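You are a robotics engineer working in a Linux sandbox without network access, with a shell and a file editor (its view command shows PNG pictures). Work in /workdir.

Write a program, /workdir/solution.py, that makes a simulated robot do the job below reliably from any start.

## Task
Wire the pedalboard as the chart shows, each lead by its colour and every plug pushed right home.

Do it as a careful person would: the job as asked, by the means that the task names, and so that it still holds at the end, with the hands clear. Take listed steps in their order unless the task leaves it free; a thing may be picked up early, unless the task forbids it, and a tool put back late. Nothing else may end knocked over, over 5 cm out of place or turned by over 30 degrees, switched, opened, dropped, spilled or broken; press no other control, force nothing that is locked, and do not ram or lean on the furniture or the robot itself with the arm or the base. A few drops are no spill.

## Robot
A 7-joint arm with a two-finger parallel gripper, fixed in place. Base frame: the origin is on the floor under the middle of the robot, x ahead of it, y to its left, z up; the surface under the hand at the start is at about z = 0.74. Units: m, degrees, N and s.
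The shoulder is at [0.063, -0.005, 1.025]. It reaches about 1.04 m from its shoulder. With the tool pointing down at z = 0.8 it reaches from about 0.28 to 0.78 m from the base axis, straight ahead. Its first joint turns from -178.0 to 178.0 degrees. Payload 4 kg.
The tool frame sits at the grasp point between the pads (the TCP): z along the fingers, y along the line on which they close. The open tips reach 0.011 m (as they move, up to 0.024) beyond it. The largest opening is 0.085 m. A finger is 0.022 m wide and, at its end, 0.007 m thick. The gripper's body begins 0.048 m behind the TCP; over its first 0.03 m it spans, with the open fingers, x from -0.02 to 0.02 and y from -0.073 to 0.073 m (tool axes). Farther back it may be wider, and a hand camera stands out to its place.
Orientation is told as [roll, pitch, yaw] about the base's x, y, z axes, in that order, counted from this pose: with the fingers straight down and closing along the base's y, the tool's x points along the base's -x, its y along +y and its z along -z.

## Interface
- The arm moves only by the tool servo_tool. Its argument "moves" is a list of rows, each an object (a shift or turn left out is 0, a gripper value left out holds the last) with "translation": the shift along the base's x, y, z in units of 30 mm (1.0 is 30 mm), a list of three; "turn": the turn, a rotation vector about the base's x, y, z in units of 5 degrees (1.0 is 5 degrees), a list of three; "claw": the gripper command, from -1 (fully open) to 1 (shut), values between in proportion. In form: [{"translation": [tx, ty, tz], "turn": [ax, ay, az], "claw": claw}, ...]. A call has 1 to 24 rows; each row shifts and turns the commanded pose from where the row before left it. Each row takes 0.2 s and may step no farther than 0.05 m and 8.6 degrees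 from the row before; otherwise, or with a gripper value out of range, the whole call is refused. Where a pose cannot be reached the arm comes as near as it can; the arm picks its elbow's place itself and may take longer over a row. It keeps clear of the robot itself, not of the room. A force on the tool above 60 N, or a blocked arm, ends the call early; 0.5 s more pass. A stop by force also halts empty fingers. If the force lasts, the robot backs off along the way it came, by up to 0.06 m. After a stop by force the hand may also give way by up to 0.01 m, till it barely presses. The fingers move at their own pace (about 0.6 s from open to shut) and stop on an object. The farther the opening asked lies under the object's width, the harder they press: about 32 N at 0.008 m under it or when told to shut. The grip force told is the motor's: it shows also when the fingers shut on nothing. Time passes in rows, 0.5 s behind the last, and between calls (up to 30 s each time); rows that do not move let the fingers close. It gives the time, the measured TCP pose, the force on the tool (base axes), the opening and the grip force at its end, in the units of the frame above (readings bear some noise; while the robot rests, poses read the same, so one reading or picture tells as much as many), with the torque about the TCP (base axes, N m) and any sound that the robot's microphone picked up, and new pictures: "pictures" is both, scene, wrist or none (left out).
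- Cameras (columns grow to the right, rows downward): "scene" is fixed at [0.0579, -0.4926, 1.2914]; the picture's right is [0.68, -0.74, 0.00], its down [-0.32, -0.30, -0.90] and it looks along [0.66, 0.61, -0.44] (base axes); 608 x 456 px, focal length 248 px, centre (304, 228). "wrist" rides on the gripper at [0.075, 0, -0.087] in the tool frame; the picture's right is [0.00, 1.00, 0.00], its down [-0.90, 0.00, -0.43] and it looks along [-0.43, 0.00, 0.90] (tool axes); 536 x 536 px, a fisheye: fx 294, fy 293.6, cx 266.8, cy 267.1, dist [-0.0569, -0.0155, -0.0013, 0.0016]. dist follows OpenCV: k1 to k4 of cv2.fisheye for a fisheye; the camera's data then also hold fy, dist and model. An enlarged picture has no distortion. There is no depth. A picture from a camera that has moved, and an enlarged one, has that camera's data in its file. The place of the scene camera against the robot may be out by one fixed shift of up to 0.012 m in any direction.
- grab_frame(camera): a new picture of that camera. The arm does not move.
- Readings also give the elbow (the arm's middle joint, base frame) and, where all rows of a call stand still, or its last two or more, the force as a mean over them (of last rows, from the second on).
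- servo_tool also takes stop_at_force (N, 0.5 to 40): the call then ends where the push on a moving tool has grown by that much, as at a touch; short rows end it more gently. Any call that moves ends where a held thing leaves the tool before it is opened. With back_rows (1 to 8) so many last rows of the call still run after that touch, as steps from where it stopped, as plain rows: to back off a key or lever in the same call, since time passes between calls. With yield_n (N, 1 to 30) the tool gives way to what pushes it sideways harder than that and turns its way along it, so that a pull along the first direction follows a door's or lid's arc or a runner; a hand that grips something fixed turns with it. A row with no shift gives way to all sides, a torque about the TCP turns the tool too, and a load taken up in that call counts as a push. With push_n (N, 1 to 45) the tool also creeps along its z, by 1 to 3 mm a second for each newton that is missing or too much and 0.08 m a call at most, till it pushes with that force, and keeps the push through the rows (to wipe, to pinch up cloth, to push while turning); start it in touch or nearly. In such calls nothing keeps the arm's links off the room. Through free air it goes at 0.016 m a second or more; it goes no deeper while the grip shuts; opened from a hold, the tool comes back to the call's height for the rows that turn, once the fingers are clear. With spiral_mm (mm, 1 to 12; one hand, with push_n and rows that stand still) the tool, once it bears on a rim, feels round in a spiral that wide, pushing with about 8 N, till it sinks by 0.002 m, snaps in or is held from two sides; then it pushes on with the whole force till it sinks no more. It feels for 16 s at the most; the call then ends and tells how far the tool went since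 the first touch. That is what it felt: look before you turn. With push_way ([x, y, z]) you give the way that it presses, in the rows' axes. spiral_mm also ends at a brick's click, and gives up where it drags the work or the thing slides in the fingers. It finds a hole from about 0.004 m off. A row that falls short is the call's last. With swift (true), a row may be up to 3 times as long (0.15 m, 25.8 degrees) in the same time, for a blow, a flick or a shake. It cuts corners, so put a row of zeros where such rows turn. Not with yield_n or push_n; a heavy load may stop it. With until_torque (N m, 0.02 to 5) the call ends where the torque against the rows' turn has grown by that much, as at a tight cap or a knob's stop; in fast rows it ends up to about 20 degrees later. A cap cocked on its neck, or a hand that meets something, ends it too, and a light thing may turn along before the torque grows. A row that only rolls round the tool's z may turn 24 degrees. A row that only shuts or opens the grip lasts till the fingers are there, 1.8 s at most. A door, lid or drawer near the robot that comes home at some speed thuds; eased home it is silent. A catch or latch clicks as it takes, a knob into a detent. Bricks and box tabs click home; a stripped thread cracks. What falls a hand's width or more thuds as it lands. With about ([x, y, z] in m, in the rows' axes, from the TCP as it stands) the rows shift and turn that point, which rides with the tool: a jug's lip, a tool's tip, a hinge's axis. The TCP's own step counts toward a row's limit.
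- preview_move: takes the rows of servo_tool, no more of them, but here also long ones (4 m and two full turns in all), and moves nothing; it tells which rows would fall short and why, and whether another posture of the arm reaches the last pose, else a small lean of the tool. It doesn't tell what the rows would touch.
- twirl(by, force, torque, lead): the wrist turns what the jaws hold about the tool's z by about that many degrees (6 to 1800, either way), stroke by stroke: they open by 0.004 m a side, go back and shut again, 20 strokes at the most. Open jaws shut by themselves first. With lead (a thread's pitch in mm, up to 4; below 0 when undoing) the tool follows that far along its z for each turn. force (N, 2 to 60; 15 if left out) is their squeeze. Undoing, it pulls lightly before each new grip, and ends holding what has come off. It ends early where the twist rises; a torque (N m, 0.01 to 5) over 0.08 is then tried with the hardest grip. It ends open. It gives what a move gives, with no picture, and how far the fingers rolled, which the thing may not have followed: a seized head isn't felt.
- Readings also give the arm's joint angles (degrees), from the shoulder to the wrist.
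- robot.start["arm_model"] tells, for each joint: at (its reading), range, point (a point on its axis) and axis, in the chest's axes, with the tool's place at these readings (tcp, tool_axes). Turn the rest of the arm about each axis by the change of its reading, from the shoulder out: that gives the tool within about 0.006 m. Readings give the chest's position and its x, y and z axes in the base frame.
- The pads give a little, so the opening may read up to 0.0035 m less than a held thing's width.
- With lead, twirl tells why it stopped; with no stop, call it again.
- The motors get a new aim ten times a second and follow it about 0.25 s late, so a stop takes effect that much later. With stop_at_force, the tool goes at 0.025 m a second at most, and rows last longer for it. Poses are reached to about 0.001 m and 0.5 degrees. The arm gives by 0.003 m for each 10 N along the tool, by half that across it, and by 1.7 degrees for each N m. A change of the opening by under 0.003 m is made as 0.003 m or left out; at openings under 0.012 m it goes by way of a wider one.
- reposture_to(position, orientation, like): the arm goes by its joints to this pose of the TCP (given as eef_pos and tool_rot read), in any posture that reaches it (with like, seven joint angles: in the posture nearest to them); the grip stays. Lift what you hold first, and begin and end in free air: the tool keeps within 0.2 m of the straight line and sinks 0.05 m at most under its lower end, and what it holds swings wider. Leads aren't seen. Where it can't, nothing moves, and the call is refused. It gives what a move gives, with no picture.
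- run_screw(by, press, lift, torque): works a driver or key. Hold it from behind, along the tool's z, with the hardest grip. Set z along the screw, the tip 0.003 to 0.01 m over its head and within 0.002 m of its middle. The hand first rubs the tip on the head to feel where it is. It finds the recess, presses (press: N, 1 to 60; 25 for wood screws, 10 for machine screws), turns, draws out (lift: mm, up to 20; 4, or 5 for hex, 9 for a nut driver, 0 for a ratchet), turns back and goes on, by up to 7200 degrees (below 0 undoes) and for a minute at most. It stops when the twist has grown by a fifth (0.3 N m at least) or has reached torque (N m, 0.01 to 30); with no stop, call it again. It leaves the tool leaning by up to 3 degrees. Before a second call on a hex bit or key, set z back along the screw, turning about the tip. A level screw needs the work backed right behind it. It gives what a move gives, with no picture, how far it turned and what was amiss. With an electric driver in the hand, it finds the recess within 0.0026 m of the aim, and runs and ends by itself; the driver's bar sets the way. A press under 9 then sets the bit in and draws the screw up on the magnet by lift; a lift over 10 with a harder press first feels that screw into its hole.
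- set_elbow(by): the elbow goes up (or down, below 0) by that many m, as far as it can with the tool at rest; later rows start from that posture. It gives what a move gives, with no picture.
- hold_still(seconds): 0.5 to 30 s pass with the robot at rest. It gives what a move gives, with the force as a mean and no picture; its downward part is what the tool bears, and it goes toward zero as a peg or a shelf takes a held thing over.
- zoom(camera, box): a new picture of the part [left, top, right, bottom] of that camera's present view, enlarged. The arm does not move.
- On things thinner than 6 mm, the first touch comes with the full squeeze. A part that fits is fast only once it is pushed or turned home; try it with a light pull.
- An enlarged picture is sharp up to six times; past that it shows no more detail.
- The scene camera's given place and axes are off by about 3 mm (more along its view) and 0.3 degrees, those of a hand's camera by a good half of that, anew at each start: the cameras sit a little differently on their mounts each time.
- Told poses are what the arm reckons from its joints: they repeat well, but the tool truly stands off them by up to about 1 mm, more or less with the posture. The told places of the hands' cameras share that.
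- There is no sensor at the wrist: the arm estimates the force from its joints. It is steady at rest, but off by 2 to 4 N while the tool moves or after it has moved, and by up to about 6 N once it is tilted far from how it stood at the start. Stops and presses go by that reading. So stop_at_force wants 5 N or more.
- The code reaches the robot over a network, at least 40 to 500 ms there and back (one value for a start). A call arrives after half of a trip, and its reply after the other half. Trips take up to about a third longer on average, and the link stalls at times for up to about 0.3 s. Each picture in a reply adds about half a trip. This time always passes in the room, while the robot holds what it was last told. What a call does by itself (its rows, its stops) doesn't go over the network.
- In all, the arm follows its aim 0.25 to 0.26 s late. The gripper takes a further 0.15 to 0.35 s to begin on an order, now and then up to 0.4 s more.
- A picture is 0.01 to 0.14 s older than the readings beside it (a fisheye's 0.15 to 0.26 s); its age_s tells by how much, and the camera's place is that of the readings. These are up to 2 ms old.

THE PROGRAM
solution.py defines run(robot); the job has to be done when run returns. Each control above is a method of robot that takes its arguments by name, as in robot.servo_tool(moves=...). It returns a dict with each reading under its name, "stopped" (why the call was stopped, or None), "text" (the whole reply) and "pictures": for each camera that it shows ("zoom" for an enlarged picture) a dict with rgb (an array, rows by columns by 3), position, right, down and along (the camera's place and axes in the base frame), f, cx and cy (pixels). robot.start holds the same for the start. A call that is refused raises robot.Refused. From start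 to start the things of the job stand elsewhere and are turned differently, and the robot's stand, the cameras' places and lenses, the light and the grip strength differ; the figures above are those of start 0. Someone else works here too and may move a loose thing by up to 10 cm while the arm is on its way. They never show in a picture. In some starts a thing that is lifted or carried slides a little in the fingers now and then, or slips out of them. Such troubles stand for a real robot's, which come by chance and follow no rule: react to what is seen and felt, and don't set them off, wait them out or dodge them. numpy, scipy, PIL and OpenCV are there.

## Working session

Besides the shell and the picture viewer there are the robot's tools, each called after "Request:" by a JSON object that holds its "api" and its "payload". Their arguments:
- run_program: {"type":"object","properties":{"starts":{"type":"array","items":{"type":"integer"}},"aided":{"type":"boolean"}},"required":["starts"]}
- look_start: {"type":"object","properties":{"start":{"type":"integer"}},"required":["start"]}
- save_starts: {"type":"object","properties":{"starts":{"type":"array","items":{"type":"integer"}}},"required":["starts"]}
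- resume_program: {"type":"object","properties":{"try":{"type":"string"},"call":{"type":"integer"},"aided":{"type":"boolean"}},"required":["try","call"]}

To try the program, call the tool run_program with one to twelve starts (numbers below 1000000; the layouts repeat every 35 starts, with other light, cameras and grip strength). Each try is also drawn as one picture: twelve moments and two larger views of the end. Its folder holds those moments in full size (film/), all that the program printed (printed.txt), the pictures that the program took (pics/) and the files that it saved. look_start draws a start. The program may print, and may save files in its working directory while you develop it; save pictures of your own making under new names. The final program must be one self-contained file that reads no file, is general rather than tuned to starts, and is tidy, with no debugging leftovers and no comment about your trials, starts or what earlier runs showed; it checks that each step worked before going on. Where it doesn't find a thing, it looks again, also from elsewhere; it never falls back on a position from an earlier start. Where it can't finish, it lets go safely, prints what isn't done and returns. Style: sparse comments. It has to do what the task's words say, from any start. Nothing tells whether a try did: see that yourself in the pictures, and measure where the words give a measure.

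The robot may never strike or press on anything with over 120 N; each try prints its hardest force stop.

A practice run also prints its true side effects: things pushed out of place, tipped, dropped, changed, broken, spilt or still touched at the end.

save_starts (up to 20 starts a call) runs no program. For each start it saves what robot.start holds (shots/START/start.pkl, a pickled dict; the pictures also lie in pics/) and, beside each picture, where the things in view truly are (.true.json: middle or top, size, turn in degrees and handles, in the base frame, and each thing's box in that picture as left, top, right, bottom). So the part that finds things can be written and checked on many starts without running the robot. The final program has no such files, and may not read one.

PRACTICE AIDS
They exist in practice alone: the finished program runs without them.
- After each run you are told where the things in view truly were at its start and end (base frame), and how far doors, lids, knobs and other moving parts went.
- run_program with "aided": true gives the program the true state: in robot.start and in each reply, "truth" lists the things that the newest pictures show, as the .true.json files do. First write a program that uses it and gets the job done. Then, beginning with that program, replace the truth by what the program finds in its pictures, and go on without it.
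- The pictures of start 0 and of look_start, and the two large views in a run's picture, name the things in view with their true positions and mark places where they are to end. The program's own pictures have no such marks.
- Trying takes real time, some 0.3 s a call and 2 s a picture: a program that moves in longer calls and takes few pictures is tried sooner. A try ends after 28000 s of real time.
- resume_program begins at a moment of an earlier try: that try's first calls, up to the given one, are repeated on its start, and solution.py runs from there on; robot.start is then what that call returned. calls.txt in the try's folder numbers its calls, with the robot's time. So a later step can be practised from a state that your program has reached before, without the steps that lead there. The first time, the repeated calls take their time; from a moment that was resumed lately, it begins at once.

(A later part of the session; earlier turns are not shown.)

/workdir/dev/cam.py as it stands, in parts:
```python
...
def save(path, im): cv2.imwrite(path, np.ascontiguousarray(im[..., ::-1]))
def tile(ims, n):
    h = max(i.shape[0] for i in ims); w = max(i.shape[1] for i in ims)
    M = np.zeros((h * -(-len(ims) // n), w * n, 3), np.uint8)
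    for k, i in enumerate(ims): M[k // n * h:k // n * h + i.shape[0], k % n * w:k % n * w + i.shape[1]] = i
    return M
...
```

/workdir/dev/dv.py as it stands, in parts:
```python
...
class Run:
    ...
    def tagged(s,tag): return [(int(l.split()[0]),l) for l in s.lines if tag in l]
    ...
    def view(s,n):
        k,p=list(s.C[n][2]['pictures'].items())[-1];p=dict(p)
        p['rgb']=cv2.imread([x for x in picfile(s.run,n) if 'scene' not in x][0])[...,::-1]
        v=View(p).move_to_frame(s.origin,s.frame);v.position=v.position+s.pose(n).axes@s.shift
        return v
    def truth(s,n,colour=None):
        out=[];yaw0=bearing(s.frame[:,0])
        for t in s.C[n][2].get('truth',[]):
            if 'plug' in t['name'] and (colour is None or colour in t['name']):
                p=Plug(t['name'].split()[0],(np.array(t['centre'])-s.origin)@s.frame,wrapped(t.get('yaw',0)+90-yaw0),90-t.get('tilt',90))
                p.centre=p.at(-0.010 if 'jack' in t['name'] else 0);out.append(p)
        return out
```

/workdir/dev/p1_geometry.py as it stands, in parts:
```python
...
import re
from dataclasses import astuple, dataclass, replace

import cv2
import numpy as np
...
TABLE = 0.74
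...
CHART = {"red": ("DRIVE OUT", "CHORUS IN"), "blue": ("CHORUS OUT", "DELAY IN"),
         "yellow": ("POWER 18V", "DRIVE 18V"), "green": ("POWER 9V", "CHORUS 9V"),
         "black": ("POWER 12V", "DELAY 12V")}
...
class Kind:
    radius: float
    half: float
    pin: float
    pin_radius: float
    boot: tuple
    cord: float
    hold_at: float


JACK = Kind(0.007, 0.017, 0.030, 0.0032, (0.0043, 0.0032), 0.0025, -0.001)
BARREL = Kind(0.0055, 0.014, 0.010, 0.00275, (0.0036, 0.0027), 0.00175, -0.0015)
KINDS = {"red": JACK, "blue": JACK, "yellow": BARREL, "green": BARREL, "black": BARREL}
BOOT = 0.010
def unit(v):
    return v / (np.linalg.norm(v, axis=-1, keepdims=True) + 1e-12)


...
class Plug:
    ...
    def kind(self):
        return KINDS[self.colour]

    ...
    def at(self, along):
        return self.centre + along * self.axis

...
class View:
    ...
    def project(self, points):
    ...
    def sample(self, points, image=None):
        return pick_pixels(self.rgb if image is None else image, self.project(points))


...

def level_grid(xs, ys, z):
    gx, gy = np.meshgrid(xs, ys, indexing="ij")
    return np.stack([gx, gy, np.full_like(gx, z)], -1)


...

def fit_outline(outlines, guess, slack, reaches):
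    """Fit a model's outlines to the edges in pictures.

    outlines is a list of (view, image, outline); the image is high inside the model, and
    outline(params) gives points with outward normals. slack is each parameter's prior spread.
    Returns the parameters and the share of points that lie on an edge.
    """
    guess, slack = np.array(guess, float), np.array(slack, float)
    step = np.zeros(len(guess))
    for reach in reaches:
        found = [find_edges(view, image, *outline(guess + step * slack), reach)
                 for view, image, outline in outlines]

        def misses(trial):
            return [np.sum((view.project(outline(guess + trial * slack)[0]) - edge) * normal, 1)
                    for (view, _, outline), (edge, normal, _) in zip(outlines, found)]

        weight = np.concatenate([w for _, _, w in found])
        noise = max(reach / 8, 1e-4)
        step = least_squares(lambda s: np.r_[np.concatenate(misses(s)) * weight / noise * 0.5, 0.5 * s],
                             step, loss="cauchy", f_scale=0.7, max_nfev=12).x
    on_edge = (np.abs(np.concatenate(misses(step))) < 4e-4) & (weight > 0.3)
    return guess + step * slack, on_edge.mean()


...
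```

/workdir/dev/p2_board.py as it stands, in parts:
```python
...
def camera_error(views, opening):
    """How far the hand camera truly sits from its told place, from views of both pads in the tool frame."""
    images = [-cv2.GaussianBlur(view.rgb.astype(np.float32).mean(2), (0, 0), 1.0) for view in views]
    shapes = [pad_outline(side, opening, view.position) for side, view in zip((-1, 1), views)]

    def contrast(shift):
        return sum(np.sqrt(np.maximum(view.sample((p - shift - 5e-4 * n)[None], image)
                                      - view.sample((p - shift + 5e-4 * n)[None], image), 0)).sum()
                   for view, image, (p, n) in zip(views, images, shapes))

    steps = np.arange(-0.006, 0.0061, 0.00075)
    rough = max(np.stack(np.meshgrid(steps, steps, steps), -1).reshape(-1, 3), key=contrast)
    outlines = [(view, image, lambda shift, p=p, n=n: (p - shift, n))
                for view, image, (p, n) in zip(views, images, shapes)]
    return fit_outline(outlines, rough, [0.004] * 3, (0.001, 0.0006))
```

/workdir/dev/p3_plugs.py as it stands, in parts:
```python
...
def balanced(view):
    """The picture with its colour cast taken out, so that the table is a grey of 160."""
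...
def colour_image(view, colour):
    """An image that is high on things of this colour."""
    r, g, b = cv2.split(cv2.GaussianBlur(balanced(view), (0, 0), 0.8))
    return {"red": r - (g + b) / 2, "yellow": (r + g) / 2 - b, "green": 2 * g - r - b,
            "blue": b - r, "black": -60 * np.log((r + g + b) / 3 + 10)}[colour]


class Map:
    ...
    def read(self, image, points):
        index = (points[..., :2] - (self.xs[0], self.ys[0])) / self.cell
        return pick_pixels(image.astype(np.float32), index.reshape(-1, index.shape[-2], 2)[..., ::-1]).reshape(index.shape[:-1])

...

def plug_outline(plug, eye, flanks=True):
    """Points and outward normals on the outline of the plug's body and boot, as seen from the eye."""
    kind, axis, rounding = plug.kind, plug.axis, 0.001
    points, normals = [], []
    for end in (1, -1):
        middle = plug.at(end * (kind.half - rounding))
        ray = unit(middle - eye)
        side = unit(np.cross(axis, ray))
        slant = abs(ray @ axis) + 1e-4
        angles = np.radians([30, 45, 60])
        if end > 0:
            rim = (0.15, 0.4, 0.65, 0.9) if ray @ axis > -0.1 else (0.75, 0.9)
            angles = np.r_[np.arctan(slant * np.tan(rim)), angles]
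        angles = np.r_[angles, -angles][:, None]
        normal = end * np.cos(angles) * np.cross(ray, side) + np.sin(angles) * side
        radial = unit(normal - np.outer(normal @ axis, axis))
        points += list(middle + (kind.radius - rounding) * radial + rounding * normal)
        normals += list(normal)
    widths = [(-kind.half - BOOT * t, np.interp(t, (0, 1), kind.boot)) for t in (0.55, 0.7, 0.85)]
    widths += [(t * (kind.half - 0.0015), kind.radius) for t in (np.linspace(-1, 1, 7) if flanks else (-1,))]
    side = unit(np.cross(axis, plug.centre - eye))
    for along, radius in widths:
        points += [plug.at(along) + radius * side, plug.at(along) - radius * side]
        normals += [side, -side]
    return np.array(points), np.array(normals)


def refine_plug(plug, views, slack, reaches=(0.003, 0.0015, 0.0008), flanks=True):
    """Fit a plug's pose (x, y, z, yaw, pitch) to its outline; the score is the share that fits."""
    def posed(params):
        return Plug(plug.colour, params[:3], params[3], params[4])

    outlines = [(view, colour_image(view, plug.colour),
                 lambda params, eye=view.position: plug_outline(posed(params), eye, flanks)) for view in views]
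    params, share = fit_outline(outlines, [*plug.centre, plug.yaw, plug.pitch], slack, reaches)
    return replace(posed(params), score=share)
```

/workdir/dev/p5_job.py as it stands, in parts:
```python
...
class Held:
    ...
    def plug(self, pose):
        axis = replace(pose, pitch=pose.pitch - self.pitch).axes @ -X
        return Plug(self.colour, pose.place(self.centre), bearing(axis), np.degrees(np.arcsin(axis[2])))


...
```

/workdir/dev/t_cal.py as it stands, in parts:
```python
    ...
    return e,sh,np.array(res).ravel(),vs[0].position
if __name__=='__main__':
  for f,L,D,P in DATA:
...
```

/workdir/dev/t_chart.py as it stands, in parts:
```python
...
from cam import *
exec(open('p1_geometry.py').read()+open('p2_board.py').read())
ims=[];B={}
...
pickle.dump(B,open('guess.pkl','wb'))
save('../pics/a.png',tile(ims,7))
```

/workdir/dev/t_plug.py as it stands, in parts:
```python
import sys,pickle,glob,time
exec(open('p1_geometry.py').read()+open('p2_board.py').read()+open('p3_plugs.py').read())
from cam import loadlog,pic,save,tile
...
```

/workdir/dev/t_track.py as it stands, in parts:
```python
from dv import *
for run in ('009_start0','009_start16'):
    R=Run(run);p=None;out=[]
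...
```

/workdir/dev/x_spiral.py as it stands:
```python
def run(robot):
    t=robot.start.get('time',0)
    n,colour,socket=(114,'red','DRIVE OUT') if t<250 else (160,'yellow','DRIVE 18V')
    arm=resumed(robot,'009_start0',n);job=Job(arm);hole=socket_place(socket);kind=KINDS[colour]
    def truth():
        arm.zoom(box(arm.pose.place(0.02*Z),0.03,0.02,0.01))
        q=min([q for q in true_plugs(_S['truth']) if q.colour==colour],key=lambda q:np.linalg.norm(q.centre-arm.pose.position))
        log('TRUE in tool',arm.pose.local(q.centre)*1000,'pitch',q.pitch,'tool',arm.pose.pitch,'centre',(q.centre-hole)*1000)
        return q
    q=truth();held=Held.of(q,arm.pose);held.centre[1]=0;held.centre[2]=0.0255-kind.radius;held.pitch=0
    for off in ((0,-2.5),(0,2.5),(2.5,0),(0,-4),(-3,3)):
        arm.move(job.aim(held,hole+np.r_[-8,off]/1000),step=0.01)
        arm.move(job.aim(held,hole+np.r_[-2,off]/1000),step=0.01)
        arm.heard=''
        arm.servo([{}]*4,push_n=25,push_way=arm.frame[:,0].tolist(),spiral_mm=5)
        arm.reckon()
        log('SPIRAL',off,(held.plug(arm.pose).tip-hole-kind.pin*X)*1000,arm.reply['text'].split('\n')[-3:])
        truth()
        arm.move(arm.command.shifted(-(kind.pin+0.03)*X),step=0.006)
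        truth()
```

```bash
cd /workdir; for r in runs/010* runs/011*; do echo $r; cut -c1-420 $r/log.txt | sed 's/chest axes[^]]*][^]]*][^]]*]]//; s/chest position[^]]*]//'; done
```

```text
runs/010_start0
  0    0.0 calibrate [-2.68  0.58  1.79]
  1    0.0 TRUE in tool [-1.12 -0.54 17.89] pitch 0 tool -0.4 centre [-67.57  -0.09   0.  ]
  2  216.1       . servo 3  [-56.  169.7 792.6] [-0.3, 0.0, -0.3] F [ 0.6 -1.2  0.4] w 0.014 j [-34, -145, -54, -62] e 1.28 
  3  217.4       . servo 2  [-50.2 169.9 793.5] [0.1, -0.4, -0.3] F [-0.1  1.1  0.6] w 0.014 j [-34, -145, -54, -61] e 1.28 
  4  222.5       . servo 4  [-16.  170.5 795.6] [-1.1, 2.6, -0.1] F [-0.5 -0.6  1.4] w 0.014 j [-35, -147, -63, -55] e 1.25 ['the tool went since the first touch: [0.0293, 0.0, 0.0016]', 'heard: snap', 'stopped in row 4: it sank and bears again, or is held from two sides; ']
  4  222.5 SPIRAL (0, -2.5) [ 1.27  0.06 -2.06] ['', 'heard: snap', 'stopped in row 4: it sank and bears again, or is held from two sides; the commanded pose is now the measured one']
  5  222.5 TRUE in tool [-1.24 -0.14 18.57] pitch 0 tool -2.6 centre [-15.57  -0.04   0.  ]
  6  226.4       . servo 12  [-76.2 170.4 795.7] [-1.1, 2.6, -0.1] F [ 0.4  0.8 -1.2] w 0.0136 j [-36, -147, -56, -62] e 1.28 ['heard: pop']
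  7  226.4 TRUE in tool [-1.45 -0.14 18.66] pitch 0 tool -2.6 centre [-75.57  -0.09   0.  ]
  8  228.7       . servo 4  [-56.2 169.8 797.7] [-0.1, 0.0, -0.1] F [-1.2  2.1 -1. ] w 0.0136 j [-35, -145, -54, -62] e 1.29 
  9  229.9       . servo 2  [-50.5 170.  797.7] [-0.1, 0.1, -0.1] F [0.9 0.2 0.4] w 0.0136 j [-35, -145, -55, -61] e 1.28 
 10  234.9       . servo 4  [-15.3 170.6 795.8] [-0.9, 4.2, -0.1] F [-2.  -0.2 -1.1] w 0.014 j [-36, -147, -65, -54] e 1.25 ['the tool went since the first touch: [0.0315, -0.0002, -0.0023]', 'heard: snap', 'stopped in row 4: it sank and bears again, or is held from two sides; ']
 10  234.9 SPIRAL (0, 2.5) [ 1.37  0.23 -3.17] ['', 'heard: snap', 'stopped in row 4: it sank and bears again, or is held from two sides; the commanded pose is now the measured one']
 11  234.9 TRUE in tool [-1.09 -0.3  18.95] pitch 1 tool -4.2 centre [-15.57  -0.04  -0.17]
 12  238.8       . servo 12  [-75.4 170.5 795.1] [-0.9, 4.1, 0.0] F [ 0.4 -0.9 -1. ] w 0.014 j [-37, -147, -58, -61] e 1.28 ['heard: pop']
 13  238.8 TRUE in tool [-1.11 -0.31 18.25] pitch 1 tool -4.1 centre [-75.57  -0.09  -0.17]
 14  240.9       . servo 3  [-56.5 172.8 795.9] [-0.1, -0.2, 0.0] F [1.1 0.1 0.2] w 0.014 j [-35, -145, -54, -62] e 1.28 
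 15  242.1       . servo 2  [-50.4 172.2 795.2] [-0.1, -0.1, -0.1] F [-0.8 -0.8 -1.1] w 0.0136 j [-35, -145, -55, -62] e 1.28 
 16  247.8       . servo 4  [-14.5 170.9 795.4] [-1.7, 5.5, -0.4] F [-1.  -0.9 -1.9] w 0.014 j [-37, -148, -68, -53] e 1.24 ['the tool went since the first touch: [0.0227, 0.0001, 0.002]', 'heard: snap', 'stopped in row 4: it sank and bears again, or is held from two sides; ']
 16  247.8 SPIRAL (2.5, 0) [ 1.66  0.03 -4.62] ['', 'heard: snap', 'stopped in row 4: it sank and bears again, or is held from two sides; the commanded pose is now the measured one']
 17  247.8 TRUE in tool [-0.69 -0.36 18.61] pitch 1 tool -5.5 centre [-15.57  -0.04  -0.17]
 18  251.7       . servo 12  [-74.7 170.7 795.5] [-1.7, 5.5, -0.4] F [ 0.8 -0.3  1.7] w 0.0136 j [-37, -148, -61, -60] e 1.27 ['heard: pop']
 19  251.7 TRUE in tool [-0.88 -0.26 18.52] pitch 0 tool -5.5 centre [-75.57  -0.09   0.  ]
 20  253.7       . servo 3  [-55.9 169.7 791.6] [0.0, 0.0, 0.0] F [-0.9  0.7 -1.6] w 0.0136 j [-36, -144, -54, -62] e 1.28 
 21  254.9       . servo 2  [-50.4 170.4 791.4] [0.1, 0.0, 0.0] F [-0.3  1.5 -0.9] w 0.0136 j [-36, -144, -54, -62] e 1.28 
 22  264.9       . servo 4  [-26.2 170.2 795.9] [-0.5, 2.7, 0.1] F [ 2.1 -0.2 -0.6] w 0.0136 j [-37, -146, -61, -57] e 1.26 ['the tool went since the first touch: [0.0108, 0.0, 0.0043]', 'stopped in row 4: it sank and bears again, or is held from two sides; ']
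 22  264.9 SPIRAL (0, -4) [-8.97  0.21 -1.85] ['', '', 'stopped in row 4: it sank and bears again, or is held from two sides; the commanded pose is now the measured one']
 23  264.9 TRUE in tool [ 0.5  -0.13 19.12] pitch 1 tool -2.7 centre [-27.57  -0.05  -0.17]
 24  268.6       . servo 11  [-86.9 170.3 796.4] [-0.6, 2.6, 0.1] F [ 0.1  0.1 -0.7] w 0.0136 j [-37, -146, -55, -64] e 1.29 
 25  268.6 TRUE in tool [-0.14 -0.2  18.59] pitch 1 tool -2.6 centre [-87.57  -0.1    0.83]
 26  271.0       . servo 5  [-56.6 167.  799.1] [0.0, -0.1, 0.2] F [0.3 0.8 0.7] w 0.0136 j [-37, -144, -55, -62] e 1.29 
 27  272.3       . servo 2  [-50.3 166.9 798.6] [-0.1, 0.0, 0.2] F [1.1 0.7 1.2] w 0.0136 j [-37, -144, -55, -62] e 1.28 
 28  281.1       . servo 4  [-13.9 170.2 795.9] [0.0, 4.0, 0.2] F [-1.7 -0.  -1.9] w 0.0136 j [-38, -146, -64, -54] e 1.25 ['the tool went since the first touch: [0.0314, 0.003, -0.0023]', 'heard: snap', 'stopped in row 4: it sank and bears again, or is held from two sides; ']
 28  281.1 SPIRAL (-3, 3) [ 2.85  0.36 -2.91] ['', 'heard: snap', 'stopped in row 4: it sank and bears again, or is held from two sides; the commanded pose is now the measured one']
 29  281.1 TRUE in tool [ 0.36 -0.19 19.15] pitch 1 tool -4.0 centre [-15.57  -0.04  -0.17]
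 30  285.0       . servo 12  [-74.2 169.4 796.4] [-0.1, 4.0, 0.2] F [ 1.2 -1.8 -0.4] w 0.0136 j [-38, -146, -58, -61] e 1.28 ['heard: pop']
 31  285.0 TRUE in tool [ 0.1   0.54 18.63] pitch 1 tool -4.0 centre [-75.57  -0.09   0.83]
runs/011_start0
  0    0.0 calibrate [-2.68  0.58  1.79]
  1    0.0 TRUE in tool [-1.54 -0.47 19.89] pitch 0 tool -0.4 centre [-44.6   -0.07  -1.  ]
  2  301.3       . servo 3  [-33.4 208.8 794.3] [-0.2, 0.1, 0.1] F [ 0.8 -0.6  0.6] w 0.0108 j [-39, -142, -61, -63] e 1.25 
  3  302.5       . servo 2  [-28.  209.6 794.9] [-0.2, 0.0, 0.1] F [ 0.6 -0.7 -0.2] w 0.0108 j [-39, -142, -62, -62] e 1.25 
  4  306.7       . servo 4  [-13.1 210.6 797.1] [-1.7, 4.0, 0.2] F [ 0.2 -1.6  0.5] w 0.0108 j [-39, -144, -70, -57] e 1.23 ['the tool went since the first touch: [0.0105, 0.0003, 0.0027]', 'heard: snap', 'stopped in row 4: it sank and bears again, or is held from two sides; ']
  4  306.7 SPIRAL (0, -2.5) [ 0.98  0.07 -1.62] ['', 'heard: snap', 'stopped in row 4: it sank and bears again, or is held from two sides; the commanded pose is now the measured one']
  5  306.7 TRUE in tool [-1.83 -0.04 19.03] pitch 2 tool -4.0 centre [-12.6   -0.04   1.  ]
  6  309.8       . servo 8  [-52.8 210.2 796.8] [-1.7, 4.0, 0.1] F [ 0.9  1.2 -1.2] w 0.0108 j [-40, -144, -66, -62] e 1.25 ['heard: pop']
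  7  309.8 TRUE in tool [-1.51  0.26 18.74] pitch 2 tool -4.0 centre [-52.6   -0.07   1.  ]
  8  311.8       . servo 3  [-33.1 209.8 799.4] [0.1, 0.1, 0.2] F [0.7 1.3 0.1] w 0.0108 j [-39, -142, -61, -62] e 1.25 
  9  313.1       . servo 2  [-27.3 209.9 799.3] [0.1, 0.1, -0.3] F [ 0.1  1.  -1.3] w 0.0108 j [-39, -142, -62, -62] e 1.25 
 10  316.9       . servo 4  [-12.7 210.7 797. ] [-1.4, 4.3, -0.1] F [-0.4  0.1 -1.1] w 0.0108 j [-40, -144, -70, -57] e 1.22 ['the tool went since the first touch: [0.0106, 0.0002, -0.0017]', 'heard: snap', 'stopped in row 4: it sank and bears again, or is held from two sides; ']
 10  316.9 SPIRAL (0, 2.5) [ 1.27  0.15 -1.85] ['', 'heard: snap', 'stopped in row 4: it sank and bears again, or is held from two sides; the commanded pose is now the measured one']
 11  316.9 TRUE in tool [-1.53 -0.24 18.95] pitch 2 tool -4.3 centre [-12.6   -0.04   1.  ]
 12  319.9       . servo 8  [-52.6 210.4 796.4] [-1.4, 4.3, -0.1] F [-0.2 -0.  -1.7] w 0.0108 j [-40, -144, -66, -62] e 1.25 ['heard: pop']
 13  319.9 TRUE in tool [-1.46 -0.03 19.35] pitch 2 tool -4.3 centre [-52.6   -0.07   0.  ]
 14  322.1       . servo 3  [-33.4 212.4 797.3] [0.3, 0.0, -0.1] F [ 1.6 -0.1 -0.6] w 0.0108 j [-39, -142, -61, -63] e 1.25 
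 15  323.3       . servo 2  [-27.2 212.5 796.7] [0.3, 0.1, -0.1] F [1.  0.5 0.1] w 0.0108 j [-39, -142, -62, -62] e 1.25 
 16  327.1       . servo 4  [-12.2 210.8 796.9] [-1.9, 4.8, -0.2] F [-0.6 -1.6 -0.1] w 0.0108 j [-40, -144, -72, -56] e 1.22 ['the tool went since the first touch: [0.0098, 0.0003, 0.0011]', 'heard: snap', 'stopped in row 4: it sank and bears again, or is held from two sides; ']
 16  327.1 SPIRAL (2.5, 0) [ 1.57  0.03 -2.16] ['', 'heard: snap', 'stopped in row 4: it sank and bears again, or is held from two sides; the commanded pose is now the measured one']
 17  327.1 TRUE in tool [-1.19 -0.18 18.88] pitch 2 tool -4.8 centre [-12.6   -0.04   1.  ]
 18  330.1       . servo 8  [-51.4 210.4 796. ] [-1.9, 4.8, -0.2] F [ 2.2 -0.4 -0.5] w 0.0108 j [-40, -144, -67, -61] e 1.24 ['heard: pop']
 19  330.1 TRUE in tool [-1.39  0.13 18.96] pitch 2 tool -4.8 centre [-51.6   -0.07   0.  ]
 20  332.1       . servo 3  [-33.4 210.  793.2] [0.1, -0.4, -0.1] F [-0.5  0.2 -0.5] w 0.0108 j [-39, -141, -60, -64] e 1.25 
 21  333.4       . servo 2  [-27.4 209.8 792.6] [0.0, -0.3, -0.1] F [ 2.5  0.2 -1. ] w 0.0108 j [-39, -141, -61, -63] e 1.25 
 22  338.2       . servo 4  [-11.4 210.6 796.4] [-1.3, 6.4, 0.0] F [-1.1 -1.2 -0.9] w 0.0108 j [-41, -145, -73, -55] e 1.21 ['the tool went since the first touch: [0.0109, 0.0002, 0.0031]', 'heard: snap', 'stopped in row 4: it sank and bears again, or is held from two sides; ']
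 22  338.2 SPIRAL (0, -4) [ 1.75  0.13 -3.32] ['', 'heard: snap', 'stopped in row 4: it sank and bears again, or is held from two sides; the commanded pose is now the measured one']
 23  338.2 TRUE in tool [-0.97 -0.16 19.42] pitch 1 tool -6.4 centre [-12.6   -0.04   0.  ]
 24  341.3       . servo 8  [-51.1 210.3 795.9] [-1.3, 6.4, 0.0] F [ 1.5  1.2 -0.5] w 0.0108 j [-41, -145, -68, -60] e 1.23 ['heard: pop']
 25  341.3 TRUE in tool [-0.62  0.03 18.95] pitch 1 tool -6.4 centre [-52.6   -0.07   0.  ]
 26  343.3       . servo 3  [-33.3 207.  799.9] [0.2, -0.4, 0.1] F [ 0.7  0.1 -1.4] w 0.0108 j [-40, -141, -61, -63] e 1.26 
 27  344.5       . servo 2  [-26.9 207.  799.9] [0.0, -0.1, -0.2] F [-0.1  0.4 -2.2] w 0.0108 j [-40, -141, -62, -62] e 1.25 
 28  353.0       . servo 4  [-11.6 210.6 796.4] [-1.0, 5.5, -0.2] F [-0.9 -0.3  1.7] w 0.0108 j [-41, -144, -71, -56] e 1.22 ['the tool went since the first touch: [0.0111, 0.0029, -0.0031]', 'heard: snap', 'stopped in row 4: it sank and bears again, or is held from two sides; ']
 28  353.0 SPIRAL (-3, 3) [ 1.9   0.15 -2.95] ['', 'heard: snap', 'stopped in row 4: it sank and bears again, or is held from two sides; the commanded pose is now the measured one']
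 29  353.0 TRUE in tool [-0.87 -0.26 19.41] pitch 1 tool -5.5 centre [-12.6   -0.04   0.  ]
 30  356.1       . servo 8  [-51.2 210.5 796.1] [-1.2, 5.4, -0.3] F [-0.6 -1.3 -0.6] w 0.0108 j [-41, -144, -67, -61] e 1.24 ['heard: pop']
 31  356.1 TRUE in tool [-0.41 -0.21 19.16] pitch 1 tool -5.4 centre [-52.6   -0.07   0.  ]
```

```bash
cd /workdir/dev; cat > t_two.py <<'E'
from dv import *
def near(T,p): return min(T,key=lambda q:np.linalg.norm(q.centre-p))
def parse(l):
    c=np.array(l[l.index('[')+1:l.index(']')].split(),float)/1000
    w=l.split();col=[x for x in w if x in CHART][0]
    return Plug(col,c,float(w[w.index('yaw')+1]),float(w[w.index('pitch')+1]))
def overlay(v,p,flanks=True):
    im=v.rgb.copy();pts,n=plug_outline(p,v.position,flanks)
    for u in v.project(pts): cv2.circle(im,tuple(np.int32(u*16)),20,(255,0,255),-1,cv2.LINE_AA,4)
    return im
if __name__=='__main__':
  ims=[]
  for run in ('009_start0','009_start16'):
    R=Run(run);H=R.tagged(' hover ')
    for n,l in R.tagged(' close '):
        m,hl=[h for h in H if h[0]<n][-1];p=parse(hl)
        V=[R.view(m),R.view(n)]
        q=refine_plug(p,V,[0.003,0.003,0.004,4,8],(0.004,0.002,0.001,0.0008))
        t=near(R.truth(n,p.colour),p.centre)
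        print(n,p.colour,(q.centre-t.centre)*1000,'z %.1f pitch %.1f true %.0f score %.2f'%((q.centre[2]-TABLE-q.kind.radius)*1000,q.pitch,t.pitch,q.score))
    for n,l in R.tagged(' expect '):
        if (run,n) in (('009_start0',23),('009_start0',115),('009_start0',161),('009_start16',22),('009_start16',295),('009_start16',169)):
            v=R.view(n);ims.append(overlay(v,parse(l),False)[:,118:418])
  save('../pics/a.png',tile(ims,6))
E
python3 t_two.py | awk '{printf "%-75s%s", $0, (NR%2?"":"\n")}'
```

```text
16 black [-0.51  0.57  1.11] z 0.6 pitch 1.7 true 0 score 0.90             69 black [ 0.46 -0.21  1.04] z 0.5 pitch 2.6 true 0 score 0.99             
91 black [-1.81  0.42  0.69] z 1.2 pitch 1.0 true 2 score 0.93             110 red [-0.09 -0.13 -0.01] z -0.0 pitch 1.6 true 0 score 0.99             
126 red [ 0.37 -0.05  0.97] z 1.0 pitch 1.2 true 0 score 0.81              153 yellow [-0.56  0.17  0.08] z 0.6 pitch 1.9 true 0 score 1.00           
208 yellow [-0.85 -0.14  0.75] z 0.3 pitch 1.8 true 0 score 1.00           233 yellow [ 0.63 -0.41  0.16] z 0.7 pitch 1.9 true 0 score 1.00           
281 yellow [ 0.14 -0.67  0.09] z 0.6 pitch 1.5 true 0 score 1.00           300 green [ 0.14 -0.09  1.16] z 0.7 pitch 2.9 true 0 score 0.97            
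319 green [ 0.36 -0.32  1.21] z 1.7 pitch -0.9 true 0 score 0.85           337 blue [-0.81  0.22  0.11] z 0.1 pitch 1.8 true 0 score 0.94             
361 blue [-1.62  0.03 -0.07] z -0.1 pitch 2.3 true 0 score 0.90            16 black [-0.14 -0.17  1.37] z 0.9 pitch 4.5 true 0 score 0.69             
41 black [-1.36 -0.17  1.73] z 2.2 pitch -2.1 true 4 score 0.75            60 red [-0.37 -0.51  1.  ] z 1.0 pitch 3.9 true 0 score 0.65               
81 red [-0.17  0.13  3.45] z 4.9 pitch -1.8 true 3 score 0.75              108 yellow [ 0.28 -0.2   0.5 ] z 1.0 pitch 4.2 true 0 score 0.57           
121 yellow [ 0.05 -0.3  -0.07] z 0.4 pitch 2.1 true 0 score 0.84           134 yellow [-0.34 -0.13  1.3 ] z 1.8 pitch -0.8 true 0 score 0.59          
147 yellow [ 0.24 -0.31 -0.54] z -0.0 pitch 3.9 true 0 score 0.65          160 green [-0.9   0.31  2.5 ] z 2.0 pitch 0.8 true 0 score 0.64            
184 green [-0.21 -0.45  0.21] z 0.7 pitch 2.4 true 0 score 0.84            235 green [ 0.32 -0.78 -1.92] z 2.6 pitch -10.3 true 21 score 0.59         
258 green [ 0.34  0.53 -0.91] z 3.6 pitch -16.9 true 21 score 0.60         286 blue [ 0.12  0.8  -1.08] z -1.1 pitch 5.6 true 0 score 0.60            
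314 blue [-1.11 -0.01 -0.3 ] z -0.3 pitch 3.8 true 0 score 0.71            
```

View /workdir/pics/a.png

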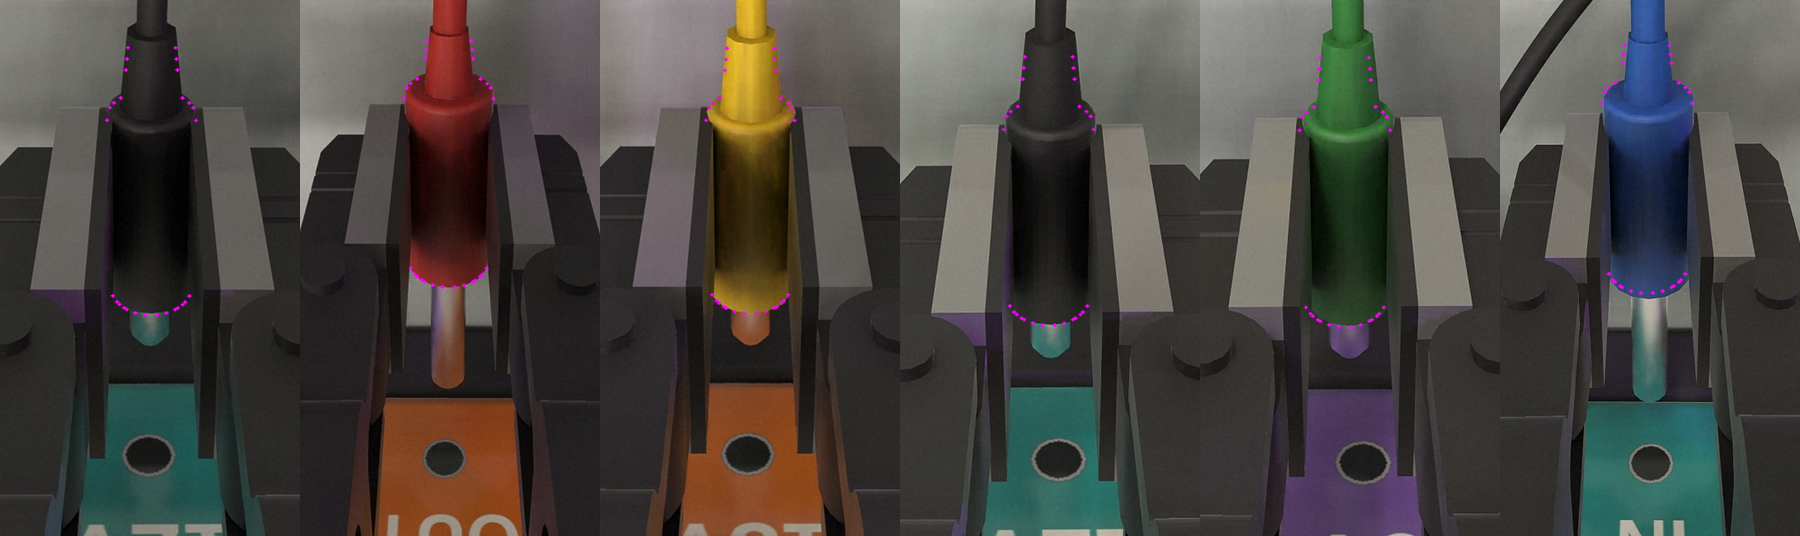

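```bash
cd /workdir/dev; python3 - <<'E'
s=open('p1_geometry.py').read()
s=s.replace("JACK = Kind(0.007, 0.017, 0.030, 0.0032, (0.0043, 0.0032), 0.0025, -0.001)\nBARREL = Kind(0.0055, 0.014, 0.010, 0.00275, (0.0036, 0.0027), 0.00175, -0.0015)",
"JACK = Kind(0.007, 0.017, 0.030, 0.0032, (0.0041, 0.0031))\nBARREL = Kind(0.0055, 0.014, 0.010, 0.00275, (0.0039, 0.0028))")
s=s.replace("    cord: float\n    hold_at: float\n","")
s=s.replace('''def fit_outline(''','''def contrast(view, image, points, normals, shifts):
    """How well an outline lies on falling edges of the image, for each of the shifts."""
    inner, outer = (view.sample(points + shifts[:, None] + gap * normals, image) for gap in (-5e-4, 5e-4))
    return np.sqrt(np.maximum(inner - outer, 0)).sum(1)


def fit_outline(''')
s=s.replace('''def level_grid(xs, ys, z):
    gx, gy = np.meshgrid(xs, ys, indexing="ij")
    return np.stack([gx, gy, np.full_like(gx, z)], -1)
''','''def lattice(xs, ys, zs):
    return np.stack(np.meshgrid(xs, ys, zs, indexing="ij"), -1).reshape(-1, 3)


def level_grid(xs, ys, z):
    return lattice(xs, ys, z).reshape(len(xs), len(ys), 3)


def box(middle, *halves):
    return middle + lattice(*[(-half, half) for half in halves])


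def span(half, step):
    return np.arange(-half, half + step / 2, step)
''')
open('p1_geometry.py','w').write(s)
s=open('p2_board.py').read()
a=s.index("\n    def contrast(shift)");b=s.index("    outlines = [(view, image, lambda shift")
s=s[:a]+'''    shifts = lattice(*[span(0.006, 0.00075)] * 3)
    rough = shifts[sum(contrast(*seen, *shape, -shifts) for seen, shape in zip(zip(views, images), shapes)).argmax()]
'''+s[b:]
open('p2_board.py','w').write(s)
s=open('p3_plugs.py').read()
a=s.index("def plug_outline")
s=s[:a]+'''def plug_outline(plug, eye, flanks=True):
    """Points and outward normals on the outline of the plug's body and boot, as seen from the eye."""
    kind, axis = plug.kind, plug.axis
    points, normals = [], []
    for end, rounding in ((1, 0.0), (-1, 0.001)):
        middle = plug.at(end * (kind.half - rounding))
        ray = unit(middle - eye)
        side = unit(np.cross(axis, ray))
        angles = np.radians([30, 45, 60])
        if end > 0:
            rim = (0.15, 0.35, 0.55, 0.75, 0.9) if ray @ axis > -0.1 else (0.75, 0.9)
            angles = np.arctan((abs(ray @ axis) + 1e-4) * np.tan(rim))
        angles = np.r_[angles, -angles][:, None]
        normal = end * np.cos(angles) * np.cross(ray, side) + np.sin(angles) * side
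        radial = unit(normal - np.outer(normal @ axis, axis))
        points += list(middle + (kind.radius - rounding) * radial + rounding * normal)
        normals += list(normal)
    widths = [(-kind.half - BOOT * t, np.interp(t, (0, 1), kind.boot)) for t in (0.55, 0.7, 0.85)]
    widths += [(t * (kind.half - 0.0015), kind.radius) for t in (np.linspace(-1, 1, 7) if flanks else (-1,))]
    side = unit(np.cross(axis, plug.centre - eye))
    for along, radius in widths:
        points += [plug.at(along) + radius * side, plug.at(along) - radius * side]
        normals += [side, -side]
    return np.array(points), np.array(normals)


def tip_outline(plug, eye):
    """Points and outward normals round the rounded end of the pin."""
    middle = plug.tip - plug.kind.pin_radius * plug.axis
    ray = unit(middle - eye)
    side = unit(np.cross(plug.axis, ray))
    angles = np.radians(span(63, 14))[:, None]
    normals = np.cos(angles) * np.cross(ray, side) + np.sin(angles) * side
    return middle + plug.kind.pin_radius * normals, normals


def fit_plug(plug, parts, slack, reaches):
    """Fit a plug's pose (x, y, z, yaw, pitch) to its outlines; the score is the share that fits."""
    def posed(params):
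        return Plug(plug.colour, params[:3], params[3], params[4])

    outlines = [(view, image, lambda params, shape=shape, eye=view.position: shape(posed(params), eye))
                for view, image, shape in parts]
    params, share = fit_outline(outlines, [*plug.centre, plug.yaw, plug.pitch], slack, reaches)
    return replace(posed(params), score=share)


def measure_still(plug, view, slack=(0.003, 0.003, 1e-4, 5, 0.1)):
    return fit_plug(plug, [(view, colour_image(view, plug.colour), plug_outline)], slack, (0.003, 0.0015, 0.0008))


def measure_held(plug, view):
    """The pose of a plug between the pads, with its tip before the dark board, however it has slid or tilted."""
    light = cv2.GaussianBlur(balanced(view).max(2), (0, 0), 1.0)
    parts = [(view, colour_image(view, plug.colour), partial(plug_outline, flanks=False)), (view, light, tip_outline)]
    shifts = lattice(span(0.009, 0.0006), (-0.0005, 0, 0.0005), np.arange(-0.006, 0.012, 0.0006))
    unlikely = np.abs(shifts) @ (7, 0, 4)
    best = (0, plug)
    for tilt in span(28, 2):
        tilted = replace(plug, pitch=plug.pitch + tilt)
        match = sum(contrast(view, image, *shape(tilted, view.position), shifts) for _, image, shape in parts)
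        match *= 1 - unlikely - 0.002 * abs(tilt)
        if match.max() > best[0]:
            best = (match.max(), replace(tilted, centre=plug.centre + shifts[match.argmax()]))
    return fit_plug(best[1], parts, (0.0005, 0.0005, 0.001, 1, 2), (0.001, 0.0007))
'''
open('p3_plugs.py','w').write(s)
s=open('p1_geometry.py').read()
s=s.replace("from dataclasses import astuple, dataclass, replace\n","from dataclasses import astuple, dataclass, replace\nfrom functools import partial\n")
open('p1_geometry.py','w').write(s)
E
cat > t_held.py <<'E'
from t_two import *
import time
for run in sys.argv[1:]:
    R=Run(run)
    for n,l in R.tagged(' expect '):
        p=parse(l);v=R.view(n);t0=time.time();q=measure_held(p,v);t=near(R.truth(n,p.colour),p.centre)
        print(n,p.colour[:3],'moved',np.round((q.centre-p.centre)[::2]*1000,1),'err',np.round((q.centre-t.centre)[::2]*1000,1),'p %.1f true %.0f tipdz %.1f s %.2f'%(q.pitch,t.pitch,(q.tip-p.tip)[2]*1000,q.score))
E
time python3 t_held.py 009_start0 009_start16 | awk '{printf "%-85s%s", $0, (NR%2?"":"\n")}'
```

```text
23 bla moved [-0.5 -0.3] err [-0.  -0.5] p -1.5 true 0 tipdz -1.0 s 0.85             77 bla moved [-0.6 -0. ] err [-0.2  0.1] p -1.6 true 0 tipdz -0.8 s 0.85             
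99 bla moved [-0.3  0.8] err [-0.   0.6] p -3.6 true 2 tipdz -0.6 s 0.79             115 red moved [ 0.2 -1. ] err [ 0.7 -1.4] p 0.6 true 0 tipdz -0.7 s 1.00             
134 red moved [-1.2 -0.7] err [ 0.6 -1.3] p 0.8 true 0 tipdz -0.1 s 1.00             161 yel moved [-0.8  0.4] err [-0.3  1. ] p -2.3 true 0 tipdz -0.4 s 1.00            
216 yel moved [-0.2  1. ] err [-1.   1.2] p -1.9 true 0 tipdz 0.1 s 1.00             241 yel moved [-2.2  0.3] err [-1.2  0.6] p -1.7 true 0 tipdz -0.5 s 1.00            
286 yel moved [-2.2  0.9] err [-0.5  1.2] p -2.3 true 0 tipdz -0.0 s 1.00            308 gre moved [-1.  -0.1] err [-0.7 -0.1] p -1.7 true 0 tipdz -0.8 s 1.00            
324 gre moved [1.3 1.7] err [-0.3  1.1] p -0.2 true -2 tipdz 1.6 s 0.94              343 blu moved [ 0.3 -0.4] err [-0.3 -0.5] p 0.3 true 0 tipdz 0.1 s 1.00              
367 blu moved [ 0.2 -1. ] err [ 0.2 -0.6] p 0.0 true 0 tipdz -0.8 s 1.00             22 bla moved [-1.7  1.2] err [-0.5  0.4] p -1.2 true 0 tipdz 0.7 s 0.85              
46 bla moved [-2.   2.5] err [-0.9  1.1] p -5.2 true 4 tipdz 0.4 s 0.82              68 red moved [-0.8 -1. ] err [-0.2 -0.5] p 1.0 true 0 tipdz -0.3 s 1.00              
89 red moved [-2.1 -0.5] err [-0.3  0.7] p -2.4 true 3 tipdz -2.4 s 1.00             169 gre moved [-1.9  1.4] err [-1.6  1.6] p -2.1 true 0 tipdz 0.7 s 1.00             
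192 gre moved [-2.4  1.6] err [-0.8  1.4] p -1.8 true 0 tipdz 0.9 s 1.00             243 gre moved [-0.7  5.3] err [-0.9  0.8] p -17.6 true 17 tipdz -2.0 s 0.94          
266 gre moved [-2.2  5.8] err [-0.5  0.9] p -21.2 true 21 tipdz -3.0 s 0.94          295 blu moved [-0.2  0.7] err [ 0. -0.] p 0.8 true 0 tipdz 1.4 s 1.00                
322 blu moved [-0.9  0.1] err [-0.2  0.3] p 1.0 true 0 tipdz 0.7 s 1.00              
real	0m8.787s
user	0m8.417s
sys	0m0.423s
```

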